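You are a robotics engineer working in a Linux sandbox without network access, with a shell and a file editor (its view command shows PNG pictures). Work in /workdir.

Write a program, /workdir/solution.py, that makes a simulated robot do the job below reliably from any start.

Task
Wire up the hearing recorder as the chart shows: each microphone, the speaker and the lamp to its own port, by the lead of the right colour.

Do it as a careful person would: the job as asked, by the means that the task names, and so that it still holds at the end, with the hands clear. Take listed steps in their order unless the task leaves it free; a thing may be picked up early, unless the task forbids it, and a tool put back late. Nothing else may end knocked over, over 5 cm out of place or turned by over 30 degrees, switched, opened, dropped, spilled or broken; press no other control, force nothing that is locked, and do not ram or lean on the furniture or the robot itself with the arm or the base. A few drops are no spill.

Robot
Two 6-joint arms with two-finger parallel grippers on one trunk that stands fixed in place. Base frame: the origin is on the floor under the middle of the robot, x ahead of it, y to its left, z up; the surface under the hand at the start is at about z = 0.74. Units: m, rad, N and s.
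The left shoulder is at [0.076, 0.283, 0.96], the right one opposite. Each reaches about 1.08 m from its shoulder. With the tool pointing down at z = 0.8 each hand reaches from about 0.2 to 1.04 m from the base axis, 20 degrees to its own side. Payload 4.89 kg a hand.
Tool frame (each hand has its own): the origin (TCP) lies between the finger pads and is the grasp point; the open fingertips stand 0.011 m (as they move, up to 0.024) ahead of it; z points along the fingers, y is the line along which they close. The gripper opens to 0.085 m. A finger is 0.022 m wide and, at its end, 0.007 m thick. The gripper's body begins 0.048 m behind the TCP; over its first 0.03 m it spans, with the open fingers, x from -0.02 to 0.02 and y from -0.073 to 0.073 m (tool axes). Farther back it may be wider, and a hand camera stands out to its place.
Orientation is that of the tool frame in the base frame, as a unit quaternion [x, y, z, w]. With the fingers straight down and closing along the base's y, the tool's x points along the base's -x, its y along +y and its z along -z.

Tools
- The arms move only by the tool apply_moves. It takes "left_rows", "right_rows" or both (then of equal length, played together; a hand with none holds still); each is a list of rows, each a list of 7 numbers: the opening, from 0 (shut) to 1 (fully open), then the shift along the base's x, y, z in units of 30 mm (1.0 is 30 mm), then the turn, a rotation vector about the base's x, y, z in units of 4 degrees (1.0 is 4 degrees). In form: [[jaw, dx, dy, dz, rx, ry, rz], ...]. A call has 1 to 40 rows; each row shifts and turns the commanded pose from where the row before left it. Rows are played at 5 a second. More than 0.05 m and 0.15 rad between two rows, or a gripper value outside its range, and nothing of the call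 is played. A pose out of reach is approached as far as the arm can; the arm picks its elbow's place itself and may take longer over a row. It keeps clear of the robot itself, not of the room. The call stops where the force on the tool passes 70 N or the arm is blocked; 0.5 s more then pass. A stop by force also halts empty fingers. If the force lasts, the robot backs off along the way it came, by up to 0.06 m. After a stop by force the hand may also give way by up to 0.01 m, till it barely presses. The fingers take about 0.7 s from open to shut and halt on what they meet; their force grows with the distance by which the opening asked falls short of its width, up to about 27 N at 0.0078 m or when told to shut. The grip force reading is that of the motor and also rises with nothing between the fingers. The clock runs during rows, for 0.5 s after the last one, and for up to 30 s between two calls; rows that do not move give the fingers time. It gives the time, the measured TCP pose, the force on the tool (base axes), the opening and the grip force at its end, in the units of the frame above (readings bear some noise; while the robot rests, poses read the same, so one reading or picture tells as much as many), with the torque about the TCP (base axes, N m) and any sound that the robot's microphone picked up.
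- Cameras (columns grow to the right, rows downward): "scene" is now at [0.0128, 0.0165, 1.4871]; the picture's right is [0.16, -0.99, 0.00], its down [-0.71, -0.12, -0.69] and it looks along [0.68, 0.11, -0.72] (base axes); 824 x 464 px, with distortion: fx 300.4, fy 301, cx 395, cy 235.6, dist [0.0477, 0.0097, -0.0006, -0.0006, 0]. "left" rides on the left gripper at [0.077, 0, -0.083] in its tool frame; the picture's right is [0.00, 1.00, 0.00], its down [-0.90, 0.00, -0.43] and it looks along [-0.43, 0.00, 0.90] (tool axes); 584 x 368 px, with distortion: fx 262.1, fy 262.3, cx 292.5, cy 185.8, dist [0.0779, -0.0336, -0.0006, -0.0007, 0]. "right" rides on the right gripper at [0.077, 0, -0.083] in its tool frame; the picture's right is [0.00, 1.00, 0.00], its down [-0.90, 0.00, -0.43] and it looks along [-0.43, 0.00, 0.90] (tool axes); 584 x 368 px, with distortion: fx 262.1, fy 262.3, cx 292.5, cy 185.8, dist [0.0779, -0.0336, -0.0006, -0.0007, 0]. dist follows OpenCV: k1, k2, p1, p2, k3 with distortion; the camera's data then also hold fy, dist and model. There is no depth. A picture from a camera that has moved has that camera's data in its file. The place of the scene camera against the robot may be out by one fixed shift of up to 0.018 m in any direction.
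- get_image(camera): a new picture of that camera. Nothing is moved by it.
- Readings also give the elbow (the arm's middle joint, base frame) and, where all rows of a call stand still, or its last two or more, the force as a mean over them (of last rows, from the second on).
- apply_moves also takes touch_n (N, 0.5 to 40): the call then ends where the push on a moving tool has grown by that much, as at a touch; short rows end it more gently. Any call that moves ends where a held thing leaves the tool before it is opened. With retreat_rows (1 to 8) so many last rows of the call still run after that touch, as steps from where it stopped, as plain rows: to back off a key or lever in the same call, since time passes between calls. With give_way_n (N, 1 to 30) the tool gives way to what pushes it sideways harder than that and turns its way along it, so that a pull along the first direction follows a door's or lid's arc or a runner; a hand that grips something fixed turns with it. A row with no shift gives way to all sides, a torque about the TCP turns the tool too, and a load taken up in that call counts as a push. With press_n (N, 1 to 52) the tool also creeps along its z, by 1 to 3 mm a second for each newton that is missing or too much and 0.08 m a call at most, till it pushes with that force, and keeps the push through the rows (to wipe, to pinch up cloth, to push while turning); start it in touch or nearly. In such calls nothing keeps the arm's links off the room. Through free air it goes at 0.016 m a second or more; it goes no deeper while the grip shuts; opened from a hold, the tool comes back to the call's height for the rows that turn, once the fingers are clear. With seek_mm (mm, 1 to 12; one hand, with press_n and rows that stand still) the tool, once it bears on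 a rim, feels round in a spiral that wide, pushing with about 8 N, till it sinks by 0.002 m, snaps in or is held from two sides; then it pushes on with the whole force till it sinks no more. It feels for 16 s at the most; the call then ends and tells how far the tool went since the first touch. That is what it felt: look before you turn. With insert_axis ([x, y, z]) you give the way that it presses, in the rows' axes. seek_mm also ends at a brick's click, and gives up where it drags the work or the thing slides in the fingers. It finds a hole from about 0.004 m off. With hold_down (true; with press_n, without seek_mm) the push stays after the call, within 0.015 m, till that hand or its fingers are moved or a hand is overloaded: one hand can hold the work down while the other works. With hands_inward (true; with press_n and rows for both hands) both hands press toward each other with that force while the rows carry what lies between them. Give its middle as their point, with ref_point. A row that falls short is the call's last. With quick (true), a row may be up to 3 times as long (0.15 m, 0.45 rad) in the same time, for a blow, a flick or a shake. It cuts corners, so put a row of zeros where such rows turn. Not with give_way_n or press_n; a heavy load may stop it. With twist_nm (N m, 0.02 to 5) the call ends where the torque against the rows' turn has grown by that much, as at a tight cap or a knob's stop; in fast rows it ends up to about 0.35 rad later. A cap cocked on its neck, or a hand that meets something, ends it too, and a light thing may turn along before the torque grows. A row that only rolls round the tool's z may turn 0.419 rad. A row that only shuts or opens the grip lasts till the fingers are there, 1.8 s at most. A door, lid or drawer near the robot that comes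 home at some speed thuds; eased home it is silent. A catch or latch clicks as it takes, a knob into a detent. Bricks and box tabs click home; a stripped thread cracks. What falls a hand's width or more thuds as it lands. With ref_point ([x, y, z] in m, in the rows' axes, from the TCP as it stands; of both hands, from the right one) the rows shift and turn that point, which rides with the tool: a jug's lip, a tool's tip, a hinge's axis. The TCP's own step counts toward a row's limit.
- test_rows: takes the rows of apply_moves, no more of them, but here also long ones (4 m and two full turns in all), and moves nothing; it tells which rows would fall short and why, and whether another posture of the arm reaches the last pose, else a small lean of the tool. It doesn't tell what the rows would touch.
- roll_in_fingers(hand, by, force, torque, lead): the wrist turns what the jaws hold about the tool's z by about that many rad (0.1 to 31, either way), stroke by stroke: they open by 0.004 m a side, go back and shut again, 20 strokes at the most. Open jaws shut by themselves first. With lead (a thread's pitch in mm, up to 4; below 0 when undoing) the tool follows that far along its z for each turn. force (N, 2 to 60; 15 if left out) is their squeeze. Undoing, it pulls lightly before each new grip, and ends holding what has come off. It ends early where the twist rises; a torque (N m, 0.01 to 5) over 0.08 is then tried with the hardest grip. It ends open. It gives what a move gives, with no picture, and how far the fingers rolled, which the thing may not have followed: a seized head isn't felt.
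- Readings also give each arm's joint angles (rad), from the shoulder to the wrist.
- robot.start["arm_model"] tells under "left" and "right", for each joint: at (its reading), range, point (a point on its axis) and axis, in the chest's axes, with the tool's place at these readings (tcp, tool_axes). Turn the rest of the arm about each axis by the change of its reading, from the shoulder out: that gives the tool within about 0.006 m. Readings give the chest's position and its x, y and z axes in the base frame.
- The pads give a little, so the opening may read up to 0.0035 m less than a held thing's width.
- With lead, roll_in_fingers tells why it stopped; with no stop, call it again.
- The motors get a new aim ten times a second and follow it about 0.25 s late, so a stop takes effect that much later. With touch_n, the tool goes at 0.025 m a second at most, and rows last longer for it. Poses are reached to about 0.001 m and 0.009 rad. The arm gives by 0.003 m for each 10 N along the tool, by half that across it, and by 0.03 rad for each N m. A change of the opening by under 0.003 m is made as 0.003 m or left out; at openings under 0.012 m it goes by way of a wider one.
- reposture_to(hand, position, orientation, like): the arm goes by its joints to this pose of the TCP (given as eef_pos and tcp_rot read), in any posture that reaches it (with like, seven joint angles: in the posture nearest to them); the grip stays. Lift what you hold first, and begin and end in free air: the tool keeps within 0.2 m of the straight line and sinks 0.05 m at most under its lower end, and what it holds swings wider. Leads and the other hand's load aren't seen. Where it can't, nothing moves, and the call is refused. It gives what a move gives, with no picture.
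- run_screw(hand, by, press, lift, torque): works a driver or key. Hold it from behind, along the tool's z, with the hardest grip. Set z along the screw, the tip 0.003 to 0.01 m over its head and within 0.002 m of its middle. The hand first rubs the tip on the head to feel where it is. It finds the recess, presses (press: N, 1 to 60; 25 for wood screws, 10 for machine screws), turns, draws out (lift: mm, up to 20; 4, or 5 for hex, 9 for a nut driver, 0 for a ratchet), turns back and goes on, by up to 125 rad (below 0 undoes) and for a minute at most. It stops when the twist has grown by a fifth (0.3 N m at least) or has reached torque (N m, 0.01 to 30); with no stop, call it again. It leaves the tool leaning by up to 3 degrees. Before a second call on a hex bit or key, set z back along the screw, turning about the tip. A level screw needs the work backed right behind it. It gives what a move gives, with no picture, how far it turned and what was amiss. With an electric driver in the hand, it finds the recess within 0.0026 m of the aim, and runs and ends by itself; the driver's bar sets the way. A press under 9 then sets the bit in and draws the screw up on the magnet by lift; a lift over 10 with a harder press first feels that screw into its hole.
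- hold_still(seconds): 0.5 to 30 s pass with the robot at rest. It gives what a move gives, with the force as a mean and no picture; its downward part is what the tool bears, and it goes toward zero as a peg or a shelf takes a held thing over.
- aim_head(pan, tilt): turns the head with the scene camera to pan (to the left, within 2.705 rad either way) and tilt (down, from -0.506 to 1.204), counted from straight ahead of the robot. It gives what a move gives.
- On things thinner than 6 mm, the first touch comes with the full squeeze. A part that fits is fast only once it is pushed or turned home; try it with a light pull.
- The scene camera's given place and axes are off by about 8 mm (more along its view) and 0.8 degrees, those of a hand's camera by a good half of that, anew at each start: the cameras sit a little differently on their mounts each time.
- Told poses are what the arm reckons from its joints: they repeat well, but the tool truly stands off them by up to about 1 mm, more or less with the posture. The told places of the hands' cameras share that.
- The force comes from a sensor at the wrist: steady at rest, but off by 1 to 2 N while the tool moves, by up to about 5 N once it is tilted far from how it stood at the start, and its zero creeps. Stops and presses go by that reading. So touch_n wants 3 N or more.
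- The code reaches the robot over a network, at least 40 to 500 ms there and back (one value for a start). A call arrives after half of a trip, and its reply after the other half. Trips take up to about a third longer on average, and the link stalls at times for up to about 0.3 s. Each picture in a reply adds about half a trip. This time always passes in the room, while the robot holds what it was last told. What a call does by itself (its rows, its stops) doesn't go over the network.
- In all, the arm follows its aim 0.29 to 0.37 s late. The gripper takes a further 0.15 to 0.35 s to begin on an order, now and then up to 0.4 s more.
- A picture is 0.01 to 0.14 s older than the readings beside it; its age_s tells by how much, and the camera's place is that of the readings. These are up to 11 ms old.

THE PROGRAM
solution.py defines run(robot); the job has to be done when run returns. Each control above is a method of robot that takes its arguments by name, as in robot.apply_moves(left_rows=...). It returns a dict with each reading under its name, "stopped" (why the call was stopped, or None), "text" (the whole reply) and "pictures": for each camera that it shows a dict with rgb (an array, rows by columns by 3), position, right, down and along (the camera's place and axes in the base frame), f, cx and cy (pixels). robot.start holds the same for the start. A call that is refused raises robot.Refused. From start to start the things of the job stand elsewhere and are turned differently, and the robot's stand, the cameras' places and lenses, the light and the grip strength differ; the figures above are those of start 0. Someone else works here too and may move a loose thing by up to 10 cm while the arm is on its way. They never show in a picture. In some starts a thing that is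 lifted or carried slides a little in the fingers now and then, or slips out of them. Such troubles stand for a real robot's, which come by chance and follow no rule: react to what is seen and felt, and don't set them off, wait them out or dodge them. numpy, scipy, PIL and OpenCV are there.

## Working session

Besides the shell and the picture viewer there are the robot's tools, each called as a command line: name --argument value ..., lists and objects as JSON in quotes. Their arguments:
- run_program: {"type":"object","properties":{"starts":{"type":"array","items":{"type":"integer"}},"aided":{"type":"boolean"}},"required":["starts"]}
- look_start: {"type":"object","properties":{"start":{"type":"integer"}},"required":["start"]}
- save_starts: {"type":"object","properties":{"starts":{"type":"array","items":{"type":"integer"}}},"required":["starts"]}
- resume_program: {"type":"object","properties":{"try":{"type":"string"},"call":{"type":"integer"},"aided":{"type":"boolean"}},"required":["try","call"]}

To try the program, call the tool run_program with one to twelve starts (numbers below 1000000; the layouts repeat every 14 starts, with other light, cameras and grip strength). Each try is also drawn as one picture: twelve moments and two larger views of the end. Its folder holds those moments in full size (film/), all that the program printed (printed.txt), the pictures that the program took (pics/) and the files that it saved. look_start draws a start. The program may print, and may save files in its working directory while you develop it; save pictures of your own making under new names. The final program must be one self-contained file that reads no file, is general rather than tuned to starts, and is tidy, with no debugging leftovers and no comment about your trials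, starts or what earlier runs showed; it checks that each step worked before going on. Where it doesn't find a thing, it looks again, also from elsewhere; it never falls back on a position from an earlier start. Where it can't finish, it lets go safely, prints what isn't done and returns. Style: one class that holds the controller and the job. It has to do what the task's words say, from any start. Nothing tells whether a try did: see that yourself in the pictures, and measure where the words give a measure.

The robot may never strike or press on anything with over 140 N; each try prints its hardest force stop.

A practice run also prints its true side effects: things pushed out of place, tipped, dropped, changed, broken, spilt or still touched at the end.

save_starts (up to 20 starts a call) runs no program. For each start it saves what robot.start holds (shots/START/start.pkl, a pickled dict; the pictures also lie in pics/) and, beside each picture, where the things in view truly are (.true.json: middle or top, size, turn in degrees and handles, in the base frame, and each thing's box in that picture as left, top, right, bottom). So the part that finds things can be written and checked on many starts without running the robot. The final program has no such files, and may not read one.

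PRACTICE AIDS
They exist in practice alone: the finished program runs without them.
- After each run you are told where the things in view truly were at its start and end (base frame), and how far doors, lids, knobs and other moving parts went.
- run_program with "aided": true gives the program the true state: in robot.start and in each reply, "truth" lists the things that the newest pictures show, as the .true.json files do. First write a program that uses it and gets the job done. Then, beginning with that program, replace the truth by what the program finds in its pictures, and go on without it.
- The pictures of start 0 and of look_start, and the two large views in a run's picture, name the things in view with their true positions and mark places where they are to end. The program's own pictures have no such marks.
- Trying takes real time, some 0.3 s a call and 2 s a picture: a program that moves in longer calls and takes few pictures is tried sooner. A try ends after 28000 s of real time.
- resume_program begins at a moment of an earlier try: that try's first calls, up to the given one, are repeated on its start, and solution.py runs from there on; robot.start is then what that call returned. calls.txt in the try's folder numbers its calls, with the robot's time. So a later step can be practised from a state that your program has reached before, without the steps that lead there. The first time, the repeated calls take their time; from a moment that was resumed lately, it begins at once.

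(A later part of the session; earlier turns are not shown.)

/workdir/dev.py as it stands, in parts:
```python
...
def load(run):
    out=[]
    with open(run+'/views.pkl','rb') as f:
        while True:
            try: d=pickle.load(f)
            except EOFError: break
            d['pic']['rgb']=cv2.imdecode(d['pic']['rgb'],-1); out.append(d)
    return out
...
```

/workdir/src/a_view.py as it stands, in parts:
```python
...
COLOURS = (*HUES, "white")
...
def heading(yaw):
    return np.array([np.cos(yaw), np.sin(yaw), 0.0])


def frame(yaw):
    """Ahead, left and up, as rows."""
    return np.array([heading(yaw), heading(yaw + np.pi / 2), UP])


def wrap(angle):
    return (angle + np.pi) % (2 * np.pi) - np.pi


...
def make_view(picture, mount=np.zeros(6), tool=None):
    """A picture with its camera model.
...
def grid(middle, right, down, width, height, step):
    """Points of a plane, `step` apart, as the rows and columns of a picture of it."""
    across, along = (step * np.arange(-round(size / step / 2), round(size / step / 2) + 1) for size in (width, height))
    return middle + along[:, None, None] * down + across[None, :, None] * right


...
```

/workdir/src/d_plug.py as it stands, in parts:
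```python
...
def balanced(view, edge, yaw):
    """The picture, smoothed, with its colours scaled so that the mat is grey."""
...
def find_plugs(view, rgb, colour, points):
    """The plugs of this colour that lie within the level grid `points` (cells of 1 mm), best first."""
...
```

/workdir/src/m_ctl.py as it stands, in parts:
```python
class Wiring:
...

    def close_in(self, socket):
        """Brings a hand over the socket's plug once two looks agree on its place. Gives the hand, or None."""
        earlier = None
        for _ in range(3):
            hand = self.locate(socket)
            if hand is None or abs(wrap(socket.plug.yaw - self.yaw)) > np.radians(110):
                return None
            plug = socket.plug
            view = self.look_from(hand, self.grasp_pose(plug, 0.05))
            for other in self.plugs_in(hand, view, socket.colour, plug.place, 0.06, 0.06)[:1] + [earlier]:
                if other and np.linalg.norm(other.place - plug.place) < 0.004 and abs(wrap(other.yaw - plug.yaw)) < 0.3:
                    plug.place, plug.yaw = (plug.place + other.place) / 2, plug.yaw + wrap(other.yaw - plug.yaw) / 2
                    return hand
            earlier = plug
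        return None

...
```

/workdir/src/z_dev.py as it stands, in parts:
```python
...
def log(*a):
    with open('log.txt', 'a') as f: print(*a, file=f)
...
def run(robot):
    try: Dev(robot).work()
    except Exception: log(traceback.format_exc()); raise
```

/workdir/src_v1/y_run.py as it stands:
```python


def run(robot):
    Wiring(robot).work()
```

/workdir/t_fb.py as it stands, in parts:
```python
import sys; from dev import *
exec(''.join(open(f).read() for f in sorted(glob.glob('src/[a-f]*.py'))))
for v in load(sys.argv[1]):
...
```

View /workdir/v/a.png

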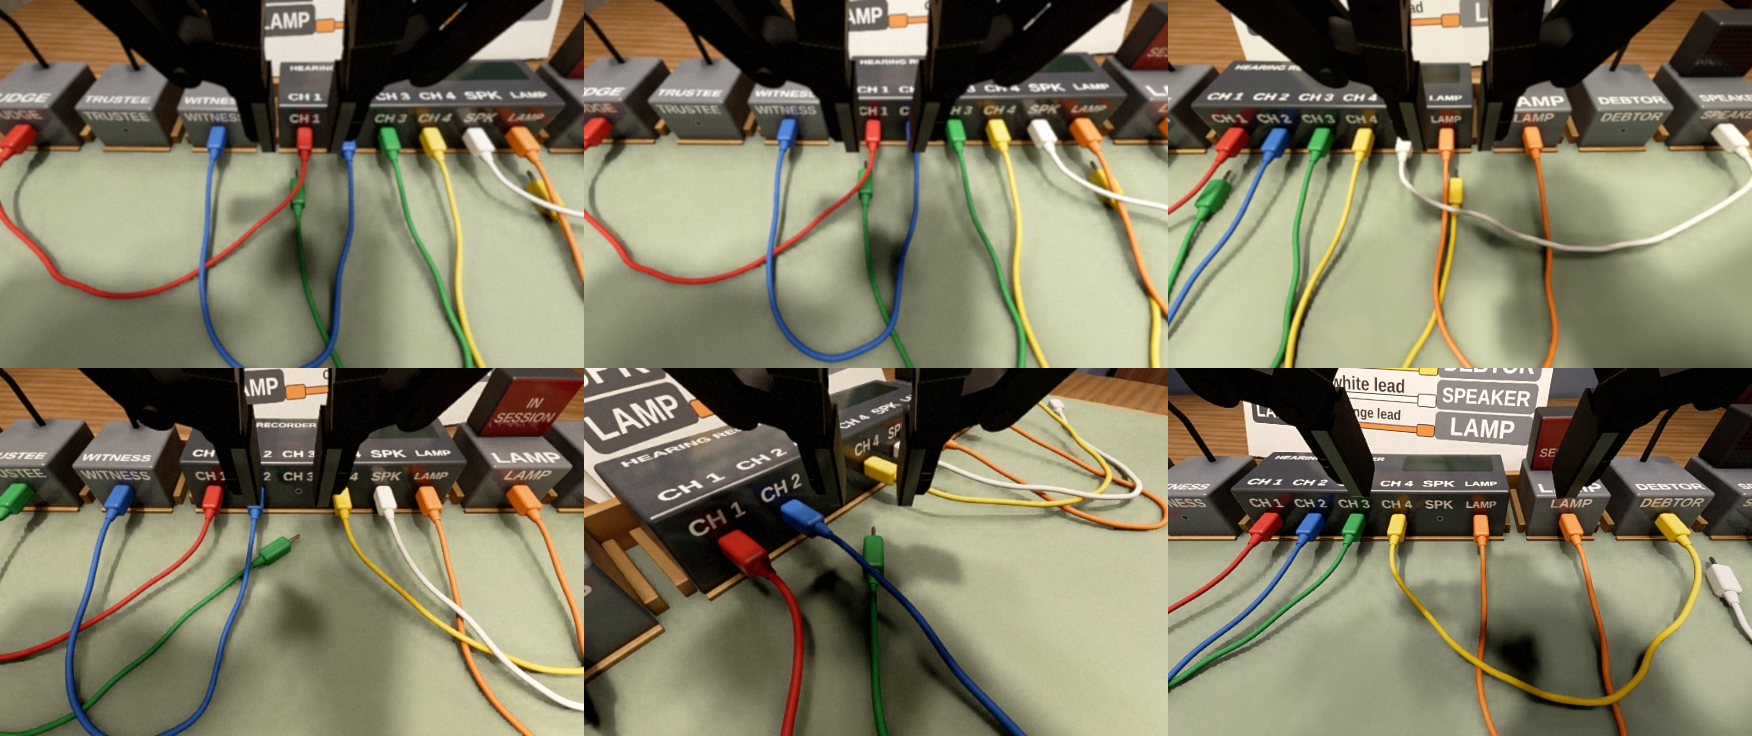

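run_program --starts '[0,3,4,6,7,8,9,10]' --aided true

```text
start 0: the program ran to its end; ended at 654 s after 350 calls; force stops 0; side effects: none; picture: runs/017_start0/film.png
truly, at the start (base frame, m): red lead middle [0.668, 0.27, 0.753]; red plug middle [0.777, 0.234, 0.756], turned -90.0 degrees; red plug middle [0.777, 0.306, 0.756], turned -90.0 degrees; blue lead middle [0.668, 0.4, 0.753]; blue plug middle [0.777, 0.364, 0.756], turned -90.0 degrees; blue plug middle [0.777, 0.436, 0.756], turned -90.0 degrees; green lead middle [0.668, 0.14, 0.753]; green plug middle [0.777, 0.104, 0.756], turned -90.0 degrees; green plug middle [0.777, 0.176, 0.756], turned -90.0 degrees; yellow lead middle [0.668, 0.01, 0.753]; yellow plug middle [0.777, 0.046, 0.756], turned -90.0 degrees; yellow plug middle [0.777, -0.026, 0.756], turned -90.0 degrees; white lead middle [0.668, -0.25, 0.753]; white plug middle [0.778, -0.214, 0.756], turned -90.0 degrees; white plug middle [0.778, -0.286, 0.756], turned -90.0 degrees; orange lead middle [0.668, -0.12, 0.753]
truly, at the end (base frame, m): red lead middle [0.736, 0.295, 0.763]; red plug middle [0.823, 0.17, 0.776], turned -91.0 degrees; red plug middle [0.823, 0.424, 0.776], turned -89.0 degrees; blue lead middle [0.715, 0.193, 0.763]; blue plug middle [0.822, 0.132, 0.776], turned -90.0 degrees; blue plug middle [0.823, 0.25, 0.776], turned -90.0 degrees; green lead middle [0.733, 0.216, 0.762]; green plug middle [0.823, 0.094, 0.776], turned -91.0 degrees; green plug middle [0.823, 0.337, 0.776], turned -89.0 degrees; yellow lead middle [0.732, -0.064, 0.765]; yellow plug middle [0.822, 0.056, 0.776], turned -89.0 degrees; yellow plug middle [0.823, -0.186, 0.776], turned -91.0 degrees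; white lead middle [0.749, -0.128, 0.769]; white plug middle [0.822, 0.018, 0.776], turned -90.0 degrees; white plug middle [0.823, -0.275, 0.776], turned -90.0 degrees; orange lead middle [0.715, -0.056, 0.761]

start 3: the program ran to its end; ended at 686 s after 352 calls; force stops 0; side effects: none; picture: runs/017_start3/film.png
truly, at the start (base frame, m): red lead middle [0.668, 0.27, 0.753]; red plug middle [0.777, 0.234, 0.756], turned -90.0 degrees; red plug middle [0.777, 0.306, 0.756], turned -90.0 degrees; blue lead middle [0.668, 0.4, 0.753]; blue plug middle [0.777, 0.364, 0.756], turned -90.0 degrees; blue plug middle [0.777, 0.436, 0.756], turned -90.0 degrees; green lead middle [0.668, 0.14, 0.753]; green plug middle [0.777, 0.104, 0.756], turned -90.0 degrees; green plug middle [0.777, 0.176, 0.756], turned -90.0 degrees; yellow lead middle [0.668, 0.01, 0.753]; yellow plug middle [0.777, 0.046, 0.756], turned -90.0 degrees; yellow plug middle [0.777, -0.026, 0.756], turned -90.0 degrees; white lead middle [0.668, -0.25, 0.753]; white plug middle [0.777, -0.214, 0.756], turned -90.0 degrees; white plug middle [0.777, -0.286, 0.756], turned -90.0 degrees; orange lead middle [0.668, -0.12, 0.753]
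truly, at the end (base frame, m): red lead middle [0.737, 0.294, 0.763]; red plug middle [0.824, 0.17, 0.776], turned -91.0 degrees; red plug middle [0.823, 0.424, 0.776], turned -89.0 degrees; blue lead middle [0.716, 0.192, 0.763]; blue plug middle [0.824, 0.132, 0.776], turned -90.0 degrees; blue plug middle [0.824, 0.25, 0.776], turned -90.0 degrees; green lead middle [0.733, 0.217, 0.762]; green plug middle [0.824, 0.094, 0.776], turned -91.0 degrees; green plug middle [0.823, 0.336, 0.776], turned -89.0 degrees; yellow lead middle [0.733, -0.065, 0.765]; yellow plug middle [0.824, 0.056, 0.776], turned -89.0 degrees; yellow plug middle [0.823, -0.187, 0.776], turned -91.0 degrees; white lead middle [0.75, -0.128, 0.769]; white plug middle [0.824, 0.018, 0.776], turned -90.0 degrees; white plug middle [0.824, -0.274, 0.776], turned -91.0 degrees; orange lead middle [0.715, -0.056, 0.761]

start 4: the program ran to its end; ended at 760 s after 382 calls; force stops 0; side effects: none; picture: runs/017_start4/film.png
truly, at the start (base frame, m): red lead middle [0.668, 0.32, 0.753]; red plug middle [0.777, 0.284, 0.756], turned -90.0 degrees; red plug middle [0.777, 0.356, 0.756], turned -90.0 degrees; blue lead middle [0.668, 0.45, 0.753]; blue plug middle [0.777, 0.414, 0.756], turned -90.0 degrees; blue plug middle [0.777, 0.486, 0.756], turned -90.0 degrees; green lead middle [0.668, 0.19, 0.753]; green plug middle [0.777, 0.154, 0.756], turned -90.0 degrees; green plug middle [0.777, 0.226, 0.756], turned -90.0 degrees; yellow lead middle [0.668, 0.06, 0.753]; yellow plug middle [0.777, 0.096, 0.756], turned -90.0 degrees; yellow plug middle [0.777, 0.024, 0.756], turned -90.0 degrees; white lead middle [0.668, -0.2, 0.753]; white plug middle [0.777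, -0.164, 0.756], turned -90.0 degrees; white plug middle [0.777, -0.236, 0.756], turned -90.0 degrees; orange lead middle [0.668, -0.07, 0.753]
truly, at the end (base frame, m): red lead middle [0.737, 0.344, 0.763]; red plug middle [0.823, 0.221, 0.776], turned -91.0 degrees; red plug middle [0.824, 0.474, 0.776], turned -89.0 degrees; blue lead middle [0.717, 0.243, 0.763]; blue plug middle [0.824, 0.182, 0.776], turned -90.0 degrees; blue plug middle [0.824, 0.3, 0.776], turned -90.0 degrees; green lead middle [0.734, 0.267, 0.762]; green plug middle [0.824, 0.145, 0.776], turned -91.0 degrees; green plug middle [0.824, 0.386, 0.776], turned -89.0 degrees; yellow lead middle [0.733, -0.014, 0.765]; yellow plug middle [0.824, 0.106, 0.776], turned -89.0 degrees; yellow plug middle [0.824, -0.136, 0.776], turned -91.0 degrees; white lead middle [0.75, -0.078, 0.769]; white plug middle [0.824, 0.068, 0.776], turned -89.0 degrees; white plug middle [0.824, -0.224, 0.776], turned -91.0 degrees; orange lead middle [0.716, -0.005, 0.761]

start 6: the program ran to its end; ended at 679 s after 357 calls; force stops 0; side effects: none; picture: runs/017_start6/film.png
truly, at the start (base frame, m): red lead middle [0.668, 0.22, 0.753]; red plug middle [0.777, 0.184, 0.756], turned -90.0 degrees; red plug middle [0.777, 0.256, 0.756], turned -90.0 degrees; blue lead middle [0.668, 0.35, 0.753]; blue plug middle [0.777, 0.314, 0.756], turned -90.0 degrees; blue plug middle [0.777, 0.386, 0.756], turned -90.0 degrees; green lead middle [0.668, 0.09, 0.753]; green plug middle [0.777, 0.054, 0.756], turned -90.0 degrees; green plug middle [0.777, 0.126, 0.756], turned -90.0 degrees; yellow lead middle [0.668, -0.04, 0.753]; yellow plug middle [0.777, -0.004, 0.756],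 turned -90.0 degrees; yellow plug middle [0.777, -0.076, 0.756], turned -90.0 degrees; white lead middle [0.668, -0.3, 0.753]; white plug middle [0.777, -0.264, 0.756], turned -90.0 degrees; white plug middle [0.777, -0.336, 0.756], turned -90.0 degrees; orange lead middle [0.668, -0.17, 0.753]
truly, at the end (base frame, m): red lead middle [0.737, 0.245, 0.763]; red plug middle [0.824, 0.12, 0.776], turned -91.0 degrees; red plug middle [0.824, 0.375, 0.776], turned -90.0 degrees; blue lead middle [0.716, 0.143, 0.763]; blue plug middle [0.824, 0.082, 0.776], turned -90.0 degrees; blue plug middle [0.824, 0.2, 0.776], turned -90.0 degrees; green lead middle [0.733, 0.166, 0.762]; green plug middle [0.823, 0.044, 0.776], turned -91.0 degrees; green plug middle [0.823, 0.286, 0.776], turned -89.0 degrees; yellow lead middle [0.732, -0.114, 0.765]; yellow plug middle [0.823, 0.006, 0.776], turned -89.0 degrees; yellow plug middle [0.823, -0.236, 0.776], turned -91.0 degrees; white lead middle [0.749, -0.178, 0.769]; white plug middle [0.823, -0.032, 0.776], turned -89.0 degrees; white plug middle [0.823, -0.324, 0.776], turned -91.0 degrees; orange lead middle [0.715, -0.106, 0.761]

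start 7: the program ran to its end; ended at 648 s after 354 calls; force stops 0; side effects: none; picture: runs/017_start7/film.png
truly, at the start (base frame, m): red lead middle [0.668, 0.22, 0.753]; red plug middle [0.777, 0.184, 0.756], turned -90.0 degrees; red plug middle [0.777, 0.256, 0.756], turned -90.0 degrees; blue lead middle [0.668, 0.35, 0.753]; blue plug middle [0.777, 0.314, 0.756], turned -90.0 degrees; blue plug middle [0.777, 0.386, 0.756], turned -90.0 degrees; green lead middle [0.668, 0.09, 0.753]; green plug middle [0.777, 0.054, 0.756], turned -90.0 degrees; green plug middle [0.777, 0.126, 0.756], turned -90.0 degrees; yellow lead middle [0.668, -0.04, 0.753]; yellow plug middle [0.777, -0.004, 0.756], turned -90.0 degrees; yellow plug middle [0.777, -0.076, 0.756], turned -90.0 degrees; white lead middle [0.668, -0.3, 0.753]; white plug middle [0.777, -0.264, 0.756], turned -90.0 degrees; white plug middle [0.777, -0.336, 0.756], turned -90.0 degrees; orange lead middle [0.668, -0.17, 0.753]
truly, at the end (base frame, m): red lead middle [0.737, 0.245, 0.763]; red plug middle [0.823, 0.12, 0.776], turned -91.0 degrees; red plug middle [0.823, 0.375, 0.776], turned -90.0 degrees; blue lead middle [0.716, 0.142, 0.763]; blue plug middle [0.823, 0.082, 0.776], turned -90.0 degrees; blue plug middle [0.823, 0.2, 0.776], turned -90.0 degrees; green lead middle [0.733, 0.166, 0.762]; green plug middle [0.823, 0.044, 0.776], turned -91.0 degrees; green plug middle [0.823, 0.286, 0.776], turned -89.0 degrees; yellow lead middle [0.732, -0.115, 0.765]; yellow plug middle [0.823, 0.006, 0.776], turned -89.0 degrees; yellow plug middle [0.823, -0.236, 0.776], turned -91.0 degrees; white lead middle [0.749, -0.179, 0.769]; white plug middle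 [0.823, -0.033, 0.776], turned -89.0 degrees; white plug middle [0.823, -0.324, 0.776], turned -91.0 degrees; orange lead middle [0.715, -0.106, 0.761]

start 8: the program ran to its end; ended at 770 s after 359 calls; force stops 0; side effects: none; picture: runs/017_start8/film.png
truly, at the start (base frame, m): red lead middle [0.668, 0.27, 0.753]; red plug middle [0.777, 0.234, 0.756], turned -90.0 degrees; red plug middle [0.777, 0.306, 0.756], turned -90.0 degrees; blue lead middle [0.668, 0.4, 0.753]; blue plug middle [0.777, 0.364, 0.756], turned -90.0 degrees; blue plug middle [0.777, 0.436, 0.756], turned -90.0 degrees; green lead middle [0.668, 0.14, 0.753]; green plug middle [0.777, 0.104, 0.756], turned -90.0 degrees; green plug middle [0.777, 0.176, 0.756], turned -90.0 degrees; yellow lead middle [0.668, 0.01, 0.753]; yellow plug middle [0.777, 0.046, 0.756], turned -90.0 degrees; yellow plug middle [0.777, -0.026, 0.756], turned -90.0 degrees; white lead middle [0.668, -0.25, 0.753]; white plug middle [0.777, -0.214, 0.756], turned -90.0 degrees; white plug middle [0.777, -0.286, 0.756], turned -90.0 degrees; orange lead middle [0.668, -0.12, 0.753]
truly, at the end (base frame, m): red lead middle [0.737, 0.295, 0.763]; red plug middle [0.824, 0.17, 0.776], turned -91.0 degrees; red plug middle [0.824, 0.424, 0.776], turned -89.0 degrees; blue lead middle [0.717, 0.193, 0.763]; blue plug middle [0.824, 0.132, 0.776], turned -90.0 degrees; blue plug middle [0.824, 0.25, 0.776], turned -90.0 degrees; green lead middle [0.733, 0.216, 0.762]; green plug middle [0.824, 0.094, 0.776], turned -91.0 degrees; green plug middle [0.823, 0.336, 0.776], turned -89.0 degrees; yellow lead middle [0.733, -0.064, 0.765]; yellow plug middle [0.824, 0.056, 0.776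], turned -89.0 degrees; yellow plug middle [0.823, -0.186, 0.776], turned -91.0 degrees; white lead middle [0.75, -0.128, 0.77]; white plug middle [0.823, 0.018, 0.776], turned -90.0 degrees; white plug middle [0.824, -0.275, 0.776], turned -91.0 degrees; orange lead middle [0.716, -0.056, 0.761]

start 9: the program ran to its end; ended at 626 s after 324 calls; force stops 0; side effects: none; picture: runs/017_start9/film.png
truly, at the start (base frame, m): red lead middle [0.68, 0.271, 0.753]; red plug middle [0.789, 0.232, 0.756], turned -91.0 degrees; red plug middle [0.79, 0.304, 0.756], turned -92.0 degrees; blue lead middle [0.684, 0.401, 0.753]; blue plug middle [0.792, 0.362, 0.756], turned -91.0 degrees; blue plug middle [0.794, 0.434, 0.756], turned -92.0 degrees; green lead middle [0.677, 0.141, 0.753]; green plug middle [0.785, 0.102, 0.756], turned -91.0 degrees; green plug middle [0.787, 0.174, 0.756], turned -92.0 degrees; yellow lead middle [0.674, 0.011, 0.753]; yellow plug middle [0.784, 0.044, 0.756], turned -92.0 degrees; yellow plug middle [0.782, -0.028, 0.756], turned -91.0 degrees; white lead middle [0.667, -0.249, 0.753]; white plug middle [0.777, -0.215, 0.756], turned -92.0 degrees; white plug middle [0.775, -0.288, 0.756], turned -91.0 degrees; orange lead middle [0.67, -0.119, 0.753]
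truly, at the end (base frame, m): red lead middle [0.749, 0.294, 0.763]; red plug middle [0.832, 0.167, 0.776], turned -92.0 degrees; red plug middle [0.838, 0.422, 0.776], turned -90.0 degrees; blue lead middle [0.726, 0.193, 0.763]; blue plug middle [0.831, 0.129, 0.776], turned -92.0 degrees; blue plug middle [0.834, 0.248, 0.776], turned -91.0 degrees; green lead middle [0.743, 0.216, 0.762]; green plug middle [0.831, 0.091, 0.776], turned -92.0 degrees; green plug middle [0.835, 0.334, 0.776], turned -90.0 degrees; yellow lead middle [0.735, -0.065, 0.765]; yellow plug middle [0.828, 0.053, 0.776], turned -91.0 degrees; yellow plug middle [0.823, -0.189, 0.776], turned -92.0 degrees; white lead middle [0.751, -0.129, 0.77]; white plug middle [0.829, 0.015, 0.776], turned -91.0 degrees; white plug middle [0.821, -0.277, 0.776], turned -92.0 degrees; orange lead middle [0.719, -0.056, 0.761]

start 10: the program ran to its end; ended at 634 s after 346 calls; force stops 0; side effects: none; picture: runs/017_start10/film.png
truly, at the start (base frame, m): red lead middle [0.728, 0.219, 0.753]; red plug middle [0.836, 0.181, 0.756], turned -91.0 degrees; red plug middle [0.838, 0.253, 0.756], turned -92.0 degrees; blue lead middle [0.731, 0.35, 0.753]; blue plug middle [0.839, 0.311, 0.756], turned -91.0 degrees; blue plug middle [0.841, 0.383, 0.756], turned -92.0 degrees; green lead middle [0.724, 0.09, 0.753]; green plug middle [0.832, 0.051, 0.756], turned -91.0 degrees; green plug middle [0.834, 0.123, 0.756], turned -92.0 degrees; yellow lead middle [0.721, -0.04, 0.753]; yellow plug middle [0.831, -0.007, 0.756], turned -92.0 degrees; yellow plug middle [0.829, -0.079, 0.756], turned -91.0 degrees; white lead middle [0.714, -0.3, 0.753]; white plug middle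 [0.824, -0.267, 0.756], turned -92.0 degrees; white plug middle [0.822, -0.339, 0.756], turned -91.0 degrees; orange lead middle [0.717, -0.17, 0.753]
truly, at the end (base frame, m): red lead middle [0.797, 0.242, 0.763]; red plug middle [0.88, 0.116, 0.776], turned -92.0 degrees; red plug middle [0.887, 0.37, 0.776], turned -91.0 degrees; blue lead middle [0.773, 0.142, 0.763]; blue plug middle [0.878, 0.078, 0.776], turned -92.0 degrees; blue plug middle [0.882, 0.196, 0.776], turned -91.0 degrees; green lead middle [0.791, 0.165, 0.762]; green plug middle [0.877, 0.04, 0.776], turned -92.0 degrees; green plug middle [0.884, 0.282, 0.776], turned -91.0 degrees; yellow lead middle [0.783, -0.116, 0.765]; yellow plug middle [0.877, 0.002, 0.776], turned -91.0 degrees; yellow plug middle [0.871, -0.24, 0.776], turned -92.0 degrees; white lead middle [0.798, -0.18, 0.769]; white plug middle [0.876, -0.036, 0.776], turned -91.0 degrees; white plug middle [0.868, -0.328, 0.776], turned -92.0 degrees; orange lead middle [0.766, -0.107, 0.761]
```

```bash
cd /workdir; cat > sumr.py <<'EOF'
import re,sys,glob,subprocess
# one line per run, plus the condensed log of every attempt that was not plain
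for d in sorted(glob.glob(f'runs/{int(sys.argv[1]):03d}_start*')):
    T=subprocess.run(['python','cond.py',d],capture_output=True,text=True).stdout
    B=re.split(r'\n(?=\d+:)',T)[1:]; peaks=[]; odd=[]
    for b in B:
        F=[int(x) for x in re.findall(r':(-?\d+)N',b)]; ok='True' in b
        peaks.append((str(max(F)) if F else '-')+('H' if ' H' in b else '')+('' if ok else 'x')+'/'*max(0,b.count('/')-1))
        if not ok or b.count('/')>1 or '\n' in b.strip(): odd.append(re.sub(r'\n\s+',' ¶ ',b.strip()))
    print(d[5:],sum('True' in b for b in B),' '.join(peaks),B and B[-1].split()[-1],'s')
    if len(sys.argv)<3:
        for b in odd[:6]: print('     ',b[:520])
EOF
python sumr.py 17
```

```text
017_start0 12 12 24H 10 16 17 18H 15 22H 17/ 16 14 17 1441 s
      8: orange [ 0.8306 -0.0206 0.7754] M[2.1,-0.2]-0.2[(0.93,[2.2,-0.2])] / 8.2:5N 6.4:10N 5.9:12N 10.3:-1N 14.7:-0N 18.6:-1N / 8.1:4N 6.3:10N 5.4:14N 5.0:16N 2.3:13N 0.8:16N!snap 0.8:17N 0.9:4N d(0.5,-0.6) True 1138
017_start10 12 15 18 12 31H 17 18 23H 14 22H 12 14 14 1437 s
017_start3 12 15 17 15 11 14 20H 11 16 22H 21H 22H 20 1503 s
017_start4 12 14 24H 21H 20H 21H 19 17 23H 20H 22H 20H 18 1741 s
017_start6 12 14 20H 13 20H 17 21H 16 13 17 15 13 21H 1499 s
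017_start7 12 20H 19 13 17 13 16 20H 20H 15 13 18H 13 1430 s
017_start8 12 24H 23H 22H 15 17 19 18 20H 13 14 20H 15 1675 s
017_start9 12 13 10 9 15 13 13 14 16 16 16 17 16 1265 s
```

```bash
cd /workdir && cat > t_slip.py <<'EOF'
import sys,re; from dev import *
from scipy.spatial.transform import Rotation
for d in sorted(glob.glob(f'runs/{int(sys.argv[1]):03d}_start*')):
    out=[];R=[]
    for v in load(d):
        if v['tag']!='follow_board' or not v['truth']: continue
        p,r=v['tool']; T=[t for t in v['truth'] if t['name']==v['ctx']['colour']+' plug']
        if not T: continue
        t=min(T,key=lambda t:np.linalg.norm(t['centre']-p)); c=Rotation.from_euler('z',-v['yaw']).apply(t['centre']-p)*1000
        R.append([*c,t['tilt']])
    R=np.array(R); m=np.median(R,0)
    # how far plugs lay from where the survey saw them
    L=open(d+'/log.txt').read(); ends=[(l.split()[1],np.array(list(map(float,re.search(r'\((\S+) (\S+) \S+ yaw',l).groups())))) for l in L.splitlines() if l.startswith('END') and 'yaw' in l]
    mv=[]
    for b in L.split('CONNECT')[1:]:
        col=b.split()[0]; g=re.findall(r"PLUGS \w+ \['\((\S+) (\S+) ",b)
        if g: mv.append(round(1000*min([np.linalg.norm(np.array(g[-1],float)-q) for c,q in ends if c==col],default=9)))
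    print(d[5:],'in hand',m.round(1),'dev',np.abs(R-m).max(0).round(1),'moved',mv)
EOF
python t_slip.py 17; python t_slip.py 16 | cut -c1-150
```

```text
017_start0 in hand [ 13.2  -0.1 -20.3  90. ] dev [2.9 0.9 1.2 1. ] moved [1, 2, 3, 1, 36, 2, 2, 1, 1, 1, 4, 15]
017_start10 in hand [ 12.1  -0.  -20.5  90. ] dev [1.  0.5 0.9 3. ] moved [1, 0, 0, 1, 35, 1, 2, 2, 0, 1, 4, 2]
017_start3 in hand [ 12.7   0.  -20.2  90. ] dev [2.5 0.7 1.  0. ] moved [2, 1, 0, 0, 36, 2, 1, 0, 20, 1, 5, 4]
017_start4 in hand [ 13.5  -0.6 -20.8  90. ] dev [2.1 0.7 0.6 1. ] moved [2, 1, 2, 0, 36, 4, 1, 0, 2, 1, 4, 4]
017_start6 in hand [ 12.7   0.1 -20.   90. ] dev [2.1 0.6 1.2 0. ] moved [1, 2, 2, 1, 21, 3, 3, 3, 1, 1, 36, 4]
017_start7 in hand [ 12.3  -0.  -20.1  90. ] dev [2.1 0.5 0.7 1. ] moved [1, 1, 0, 1, 19, 0, 4, 13, 0, 1, 37, 4]
017_start8 in hand [ 13.4   0.2 -20.4  90. ] dev [1.8 0.7 1.  1. ] moved [3, 1, 1, 0, 36, 4, 2, 0, 2, 0, 3, 3]
017_start9 in hand [ 12.7  -0.8 -20.8  90. ] dev [1.8 0.5 0.8 1. ] moved [2, 0, 1, 2, 35, 2, 1, 2, 20, 1, 3, 17]
016_start0 in hand [ 13.7  -0.1 -20.6  90. ] dev [2.5 1.  1.6 1. ] moved [2, 2, 2, 1, 2, 1, 35, 3, 1, 2, 3, 3, 1, 1, 4, 3, 3, 3, 3, 3, 3, 3]
016_start1 in hand [ 12.1   0.1 -20.2  90. ] dev [2.3 0.7 1.  1. ] moved [2, 1, 1, 3, 2, 1, 1, 3, 21, 1, 1, 6, 5, 1, 33, 34, 7, 12, 12, 13, 28, 25, 14
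016_start2 in hand [ 13.7  -0.1 -21.2  90. ] dev [3.  0.6 2.2 2. ] moved [3, 2, 1, 0, 35, 37, 37, 3, 2, 7, 7, 5, 4, 4, 1, 1, 3, 38, 38, 38, 17, 18, 6,
```

```bash
cd /workdir && cat > t_pf.py <<'EOF'
import sys,collections; from dev import *
from multiprocessing import Pool
exec(''.join(open(f).read() for f in sorted(glob.glob('src/[a-f]*.py'))))
def job(d):
    R=[]
    for v in load(d):
        if v['tag'] not in('locate','close_in') or not v['truth'] or v['ctx']['colour']=='orange': continue
        col=v['ctx']['colour']; view=make_view(v['pic'],v['mount'],v['tool']); p,r=v['tool']; yaw=v['yaw']
        mid=np.array([*(p+.035*heading(yaw))[:2],v['level']]); dep,wid=(.24,.34) if v['tag']=='locate' else (.06,.06)
        if v['tag']=='close_in': mid[:2]=(p+.0115*heading(yaw))[:2]
        area=grid(mid,*frame(yaw)[1::-1],wid,dep,.001); area=area[(area[:,0]-v['edge'])@heading(yaw)<-.012]
        P=find_plugs(view,balanced(view,v['edge'],yaw),col,area)
        T=[t for t in v['truth'] if t['name']==col+' plug' and t['centre'][2]<.762 and np.linalg.norm(area[...,:2]-t['centre'][:2],axis=-1).min()<.002]
        used=set()
        for t in T:
            a=np.radians(t['yaw']+90); c=np.array(t['centre'])-.0017*heading(a); near=abs(c[1]-p[1])<.04
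            k=[i for i,q in enumerate(P) if np.linalg.norm((q.place-c)[:2])<.006 and abs(wrap(q.yaw-a))<.35]
            if k: q=P[k[0]]; used.add(k[0]); R.append((d,v['n'],v['tag'],col,near,'ok',(q.place-c)@heading(a)*1000,(q.place-c)@heading(a+np.pi/2)*1000,np.degrees(wrap(q.yaw-a)),q.score,k[0]<len(T)))
            else: R.append((d,v['n'],v['tag'],col,near,'miss'))
        R+=[(d,v['n'],v['tag'],col,0,'false',q.score,i<len(T)) for i,q in enumerate(P) if i not in used]
    return R
D=[d for a in sys.argv[1:] for d in sorted(glob.glob(f'runs/{a}'))]
R=sum(Pool(2).map(job,D),[])
for tag in('locate','close_in'):
    for col in COLOURS:
        A=np.array([r[6:10] for r in R if r[2]==tag and r[3]==col and r[4] and r[5]=='ok'])
        if len(A): print(tag,col,len(A),'mean',A.mean(0).round(2),'sd',A.std(0).round(2),'max',np.abs(A[:,:3]).max(0).round(1),'min score',A[:,3].min().round(2))
f=lambda r:(r[0][5:].replace('start',''),r[1],r[2][0],r[3][:3])
M=[f(r) for r in R if r[5]=='miss' and r[4]]; print('missed near',len(M),M[:14]); print('missed far',sum(r[5]=='miss' and not r[4] for r in R),'of',sum(r[5]!='false' and not r[4] for r in R))
X=[(*f(r),round(float(r[6]),2)) for r in R if r[5]=='false' and r[7]]; print('false, chosen',len(X),X[:14]); print('false all',sum(r[5]=='false' for r in R), np.sort([r[6] for r in R if r[5]=='false'])[-8:].round(2))
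EOF
time python t_pf.py '017*'
```

```text
locate red 16 mean [ 0.75 -0.04 -0.44  0.93] sd [0.79 0.61 0.5  0.01] max [2.2 1.4 1. ] min score 0.92
locate yellow 16 mean [-0.38  0.07 -0.06  0.91] sd [1.12 0.65 0.56 0.01] max [2.1 1.6 1. ] min score 0.91
locate green 16 mean [ 0.41  0.19 -0.06  0.89] sd [0.82 0.63 0.43 0.01] max [1.7 1.5 1. ] min score 0.87
locate blue 16 mean [ 0.74 -0.2  -0.81  0.91] sd [0.86 0.88 0.95 0.03] max [2.4 2.3 2. ] min score 0.88
locate white 24 mean [ 1.99 -0.07 -0.37  0.92] sd [0.86 0.48 0.63 0.01] max [3.7 1.2 2. ] min score 0.9
close_in red 16 mean [-0.07  0.33  0.44  0.9 ] sd [0.71 0.68 0.5  0.01] max [1.2 2.1 1. ] min score 0.88
close_in yellow 16 mean [ 0.18  0.29 -0.19  0.89] sd [0.68 0.67 1.13 0.01] max [1.3 1.9 2. ] min score 0.86
close_in green 16 mean [-0.06  0.16 -0.19  0.92] sd [0.66 0.62 0.63 0.01] max [1.2 1.8 2. ] min score 0.9
close_in blue 16 mean [ 0.47  0.12 -0.19  0.91] sd [0.65 0.56 0.53 0.01] max [1.9 1.3 2. ] min score 0.88
close_in white 19 mean [ 1.2   0.15 -0.11  0.68] sd [0.67 0.45 0.85 0.04] max [2.5 0.9 2. ] min score 0.63
missed near 5 [('017_0', 54, 'c', 'whi'), ('017_0', 56, 'c', 'whi'), ('017_10', 56, 'c', 'whi'), ('017_7', 44, 'c', 'whi'), ('017_7', 46, 'c', 'whi')]
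missed far 0 of 44
false, chosen 14 [('017_0', 54, 'c', 'whi', 0.69), ('017_0', 56, 'c', 'whi', 0.68), ('017_10', 56, 'c', 'whi', 0.7), ('017_3', 45, 'c', 'whi', 0.67), ('017_3', 47, 'c', 'whi', 0.65), ('017_6', 33, 'c', 'whi', 0.68), ('017_6', 35, 'c', 'whi', 0.66), ('017_7', 33, 'c', 'whi', 0.68), ('017_7', 35, 'c', 'whi', 0.68), ('017_7', 44, 'c', 'whi', 0.69), ('017_7', 46, 'c', 'whi', 0.69), ('017_9', 45, 'c', 'whi', 0.66), ('017_9', 56, 'c', 'whi', 0.66), ('017_9', 58, 'c', 'whi', 0.67)]
false all 27 [0.68 0.68 0.68 0.68 0.69 0.69 0.69 0.7 ]
real	1m9.503s
user	2m10.452s
sys	0m0.797s
```

```bash
cd /workdir && ls && cat build.sh && cat src/a_view.py src/b_path.py
```

```text
ba0.py
build.sh
cal.pkl
cond.py
ctl.py
dev.py
ed.py
exp1.py
exp2.py
exp3.py
exp4.py
mont.py
o1.txt
o2.txt
pics
rect.py
runs
shots
solution.py
src
src_v1
start0
sumr.py
t_cal.py
t_cal2.py
t_chart.py
t_col.py
t_dbg.py
t_f.py
t_fb.py
t_hue.py
t_hue2.py
t_mat.py
t_o.py
t_pf.py
t_plug.py
t_ring.py
t_slip.py
t_sock.py
t_v.py
v
#!/bin/bash
cd /workdir
if [ "$1" = final ]; then cat src/[a-m]*.py src/y_run.py > solution.py; else cat src/[a-m]*.py src/z_dev.py > solution.py; fi
python -c "import ast;ast.parse(open('solution.py').read())" && wc -l solution.py
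"""Wires up the hearing recorder as its chart shows.

The hand cameras find the sockets, and the words over them are matched with the words on the chart.
Each plug is then pinched off the mat, measured in the fingers and pushed straight into its socket.
"""
import functools
import itertools
from types import SimpleNamespace

import cv2
import numpy as np
from scipy import ndimage
from scipy.optimize import least_squares, linear_sum_assignment
from scipy.spatial.transform import Rotation
from scipy.stats import theilslopes

HANDS = ("left", "right")
SIDE = {"left": 1, "right": -1}
OTHER = {"left": "right", "right": "left"}
UP = np.array([0.0, 0.0, 1.0])
SURFACE_Z = 0.74
MAX_ROWS = 40
JAW_SPAN = 0.085
FINGER_THICK = 0.007
FINGER_REACH = 0.024  # the shut fingers' ends, from the TCP
FINGER_END = 0.0097  # an open finger's rounded end, from the TCP: toward the camera, and as far ahead
MOUNT_PLAY = np.array([0.004, 0.004, 0.006, 0.01, 0.01, 0.01])
SOCKET_KINDS = ((0.0019, 0.0031, 0.014), (0.0029, 0.0041, 0.010))  # radius of hole and ring, length of the pin
HUES = {"red": 0, "orange": 24, "yellow": 48, "green": 135, "blue": 218}
COLOURS = (*HUES, "white")
PLUG_PARTS = ((0, 0.024, 0.0063), (-0.018, 0.013, 0.0036), (-0.030, 0.012, 0.002))
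PLUG_LENGTH, PLUG_WIDTH = 0.023, 0.013
LEAN = np.radians(20)
GRIP_BACK, GRIP_RISE = 0.0115, 0.0207
PICK_OPENING = 0.025
FEELING = ((0, 0), (0, 0.002), (0, -0.002), (0.002, 0.001), (-0.002, -0.001), (0.002, -0.001), (-0.002, 0.001),
           (0, 0.004), (0, -0.004))
FREE_LEADS, HELD_LEADS = (0.0045, 0.006), (0.008, 0.010, 0.012)
STALL = 0.0006
HOLDING_FORCE = 35


def heading(yaw):
    return np.array([np.cos(yaw), np.sin(yaw), 0.0])


def frame(yaw):
    """Ahead, left and up, as rows."""
    return np.array([heading(yaw), heading(yaw + np.pi / 2), UP])


def wrap(angle):
    return (angle + np.pi) % (2 * np.pi) - np.pi


def tool_turn(yaw, lean):
    """Fingers down, then leaning by `lean` toward the heading `yaw`, with the camera behind them."""
    return Rotation.from_euler("ZY", [yaw, np.pi - lean])


def make_view(picture, mount=np.zeros(6), tool=None):
    """A picture with its camera model.

    `mount` corrects the told camera pose by a shift and a turn in the camera's own axes;
    `tool` is the pose of the hand that took the picture.
    """
    axes = np.array([picture[key] for key in ("right", "down", "along")], float)
    return SimpleNamespace(
        picture=picture, tool=tool, rgb=np.asarray(picture["rgb"], np.uint8),
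        position=np.array(picture["position"], float) + mount[:3] @ axes,
        axes=Rotation.from_rotvec(mount[3:]).as_matrix().T @ axes,
        focal=np.array([picture["f"], picture.get("fy", picture["f"])]),
        centre=np.array([picture["cx"], picture["cy"]]),
        dist=np.array(picture.get("dist", np.zeros(5)), float))


def remount(view, mount):
    return make_view(view.picture, mount, view.tool)


def project(view, points):
    local = (np.asarray(points) - view.position) @ view.axes.T
    flat = np.clip(local[..., :2] / np.maximum(local[..., 2:], 1e-3), -3, 3)
    x, y = flat[..., 0], flat[..., 1]
    k1, k2, p1, p2, k3 = view.dist
    r2 = np.minimum(x * x + y * y, 2.5)
    gain = 1 + r2 * (k1 + r2 * (k2 + r2 * k3))
    bent = [x * gain + 2 * p1 * x * y + p2 * (r2 + 2 * x * x), y * gain + p1 * (r2 + 2 * y * y) + 2 * p2 * x * y]
    return np.stack(bent, -1) * view.focal + view.centre


def rays(view, pixels):
    flat = (np.asarray(pixels, float).reshape(-1, 1, 2) - view.centre) / view.focal
    flat = cv2.undistortPoints(flat, np.eye(3), view.dist).reshape(-1, 2)
    ways = np.c_[flat, np.ones(len(flat))] @ view.axes
    return ways / np.linalg.norm(ways, axis=1, keepdims=True)


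def on_plane(origin, ways, point, normal):
    return origin + ways * ((point - origin) @ normal / (ways @ normal))[..., None]


def warp(view, image, points):
    """The picture-sized `image`, sampled at a grid of points in the room; zero outside the picture."""
    pixels = project(view, points).astype(np.float32)
    return cv2.remap(image, pixels[..., 0], pixels[..., 1], cv2.INTER_LINEAR)


def grid(middle, right, down, width, height, step):
    """Points of a plane, `step` apart, as the rows and columns of a picture of it."""
    across, along = (step * np.arange(-round(size / step / 2), round(size / step / 2) + 1) for size in (width, height))
    return middle + along[:, None, None] * down + across[None, :, None] * right


def tint(rgb):
    """Red and blue against green, as logarithms: a colour without its brightness."""
    level = np.log(np.asarray(rgb, np.float32) + 8)
    return level[..., [0, 2]] - level[..., 1:2]


def is_pale(rgb, floor):
    """Where a picture has the mat's pale grey-green and is brighter than `floor`."""
    return (rgb[..., 1] > floor) & (np.abs(tint(rgb) - (0, -0.18)).max(-1) < 0.17)


def find_mat(view):
    """The pale mat under the leads in a scene picture: the middle of its far edge, its heading, width and depth."""
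    step = 0.004
    points = grid(np.array([0.8, 0, SURFACE_Z]), heading(np.pi / 2), heading(0), 2.0, 1.2, step)
    rgb = cv2.GaussianBlur(warp(view, view.rgb, points), (0, 0), 0.8)
    found = []
    for floor in (90, 120, 150):
        pale = cv2.morphologyEx(is_pale(rgb, floor).astype(np.uint8), cv2.MORPH_OPEN, np.ones((3, 3)))
        pale = cv2.morphologyEx(pale, cv2.MORPH_CLOSE, np.ones((3, 7)))
        parts, count = ndimage.label(cv2.morphologyEx(pale, cv2.MORPH_OPEN, np.ones((25, 15))))
        for label in range(1, count + 1):
            part = points[parts == label]
            bounds = {a: [np.percentile(part @ heading(b), [1, 99]) for b in (a, a + np.pi / 2)]
                      for a in np.radians(np.arange(-40, 40, 0.5))}
            yaw = min(bounds, key=lambda a: np.prod(np.diff(bounds[a])))
            (near, far), (right, left) = bounds[yaw]
            filled = len(part) * step ** 2 / ((far - near) * (left - right))
            if 0.15 < far - near < 0.35 and left - right > 0.6 and filled > 0.7:
                middle = far * heading(yaw) + (left + right) / 2 * heading(yaw + np.pi / 2) + SURFACE_Z * UP
                found.append((filled * (left - right), middle, yaw, left - right, far - near))
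    return max(found, key=lambda f: f[0])[1:] if found else None


def find_mat_edge(view, guess, yaw):
    """The point of the mat's far edge that lies ahead of or behind `guess`, from a hand picture."""
    points = grid(guess - 0.04 * heading(yaw), heading(yaw + np.pi / 2), heading(yaw), 0.3, 0.26, 0.002)
    share = is_pale(warp(view, view.rgb, points), 70).mean(1)
    drop = np.array([share[row - 25:row].mean() - share[row:row + 6].mean() for row in range(25, len(share) - 6)])
    good = np.flatnonzero(drop > 0.4)
    if not len(good):
        return None
    return points[25 + good[0] + drop[good[0]:good[0] + 8].argmax()].mean(0)


# Paths

def between(start, end, step):
    """Poses from `start` (left out) to `end`, easing in and out, at most about `step` apart."""
    shift, swing = end[0] - start[0], (end[1] * start[1].inv()).as_rotvec()
    count = int(np.ceil(1.3 * max(np.linalg.norm(shift) / step, np.linalg.norm(swing) / 0.13, 0.1)))
    even = np.arange(1, count + 1) / count
    shares = even - 0.3 * np.sin(2 * np.pi * even) / (2 * np.pi)
    return [(start[0] + share * shift, Rotation.from_rotvec(share * swing) * start[1]) for share in shares]


def to_rows(path, jaw):
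    return [[float(jaw), *map(float, (b[0] - a[0]) / 0.03), *map(float, (b[1] * a[1].inv()).as_rotvec(degrees=True) / 4)]
            for a, b in zip(path, path[1:])]


def nearest_on_path(path, place):
    fine = [pose for a, b in zip(path, path[1:]) for pose in between(a, b, 0.0002)]
    return min(fine, key=lambda pose: np.linalg.norm(pose[0] - place))
```

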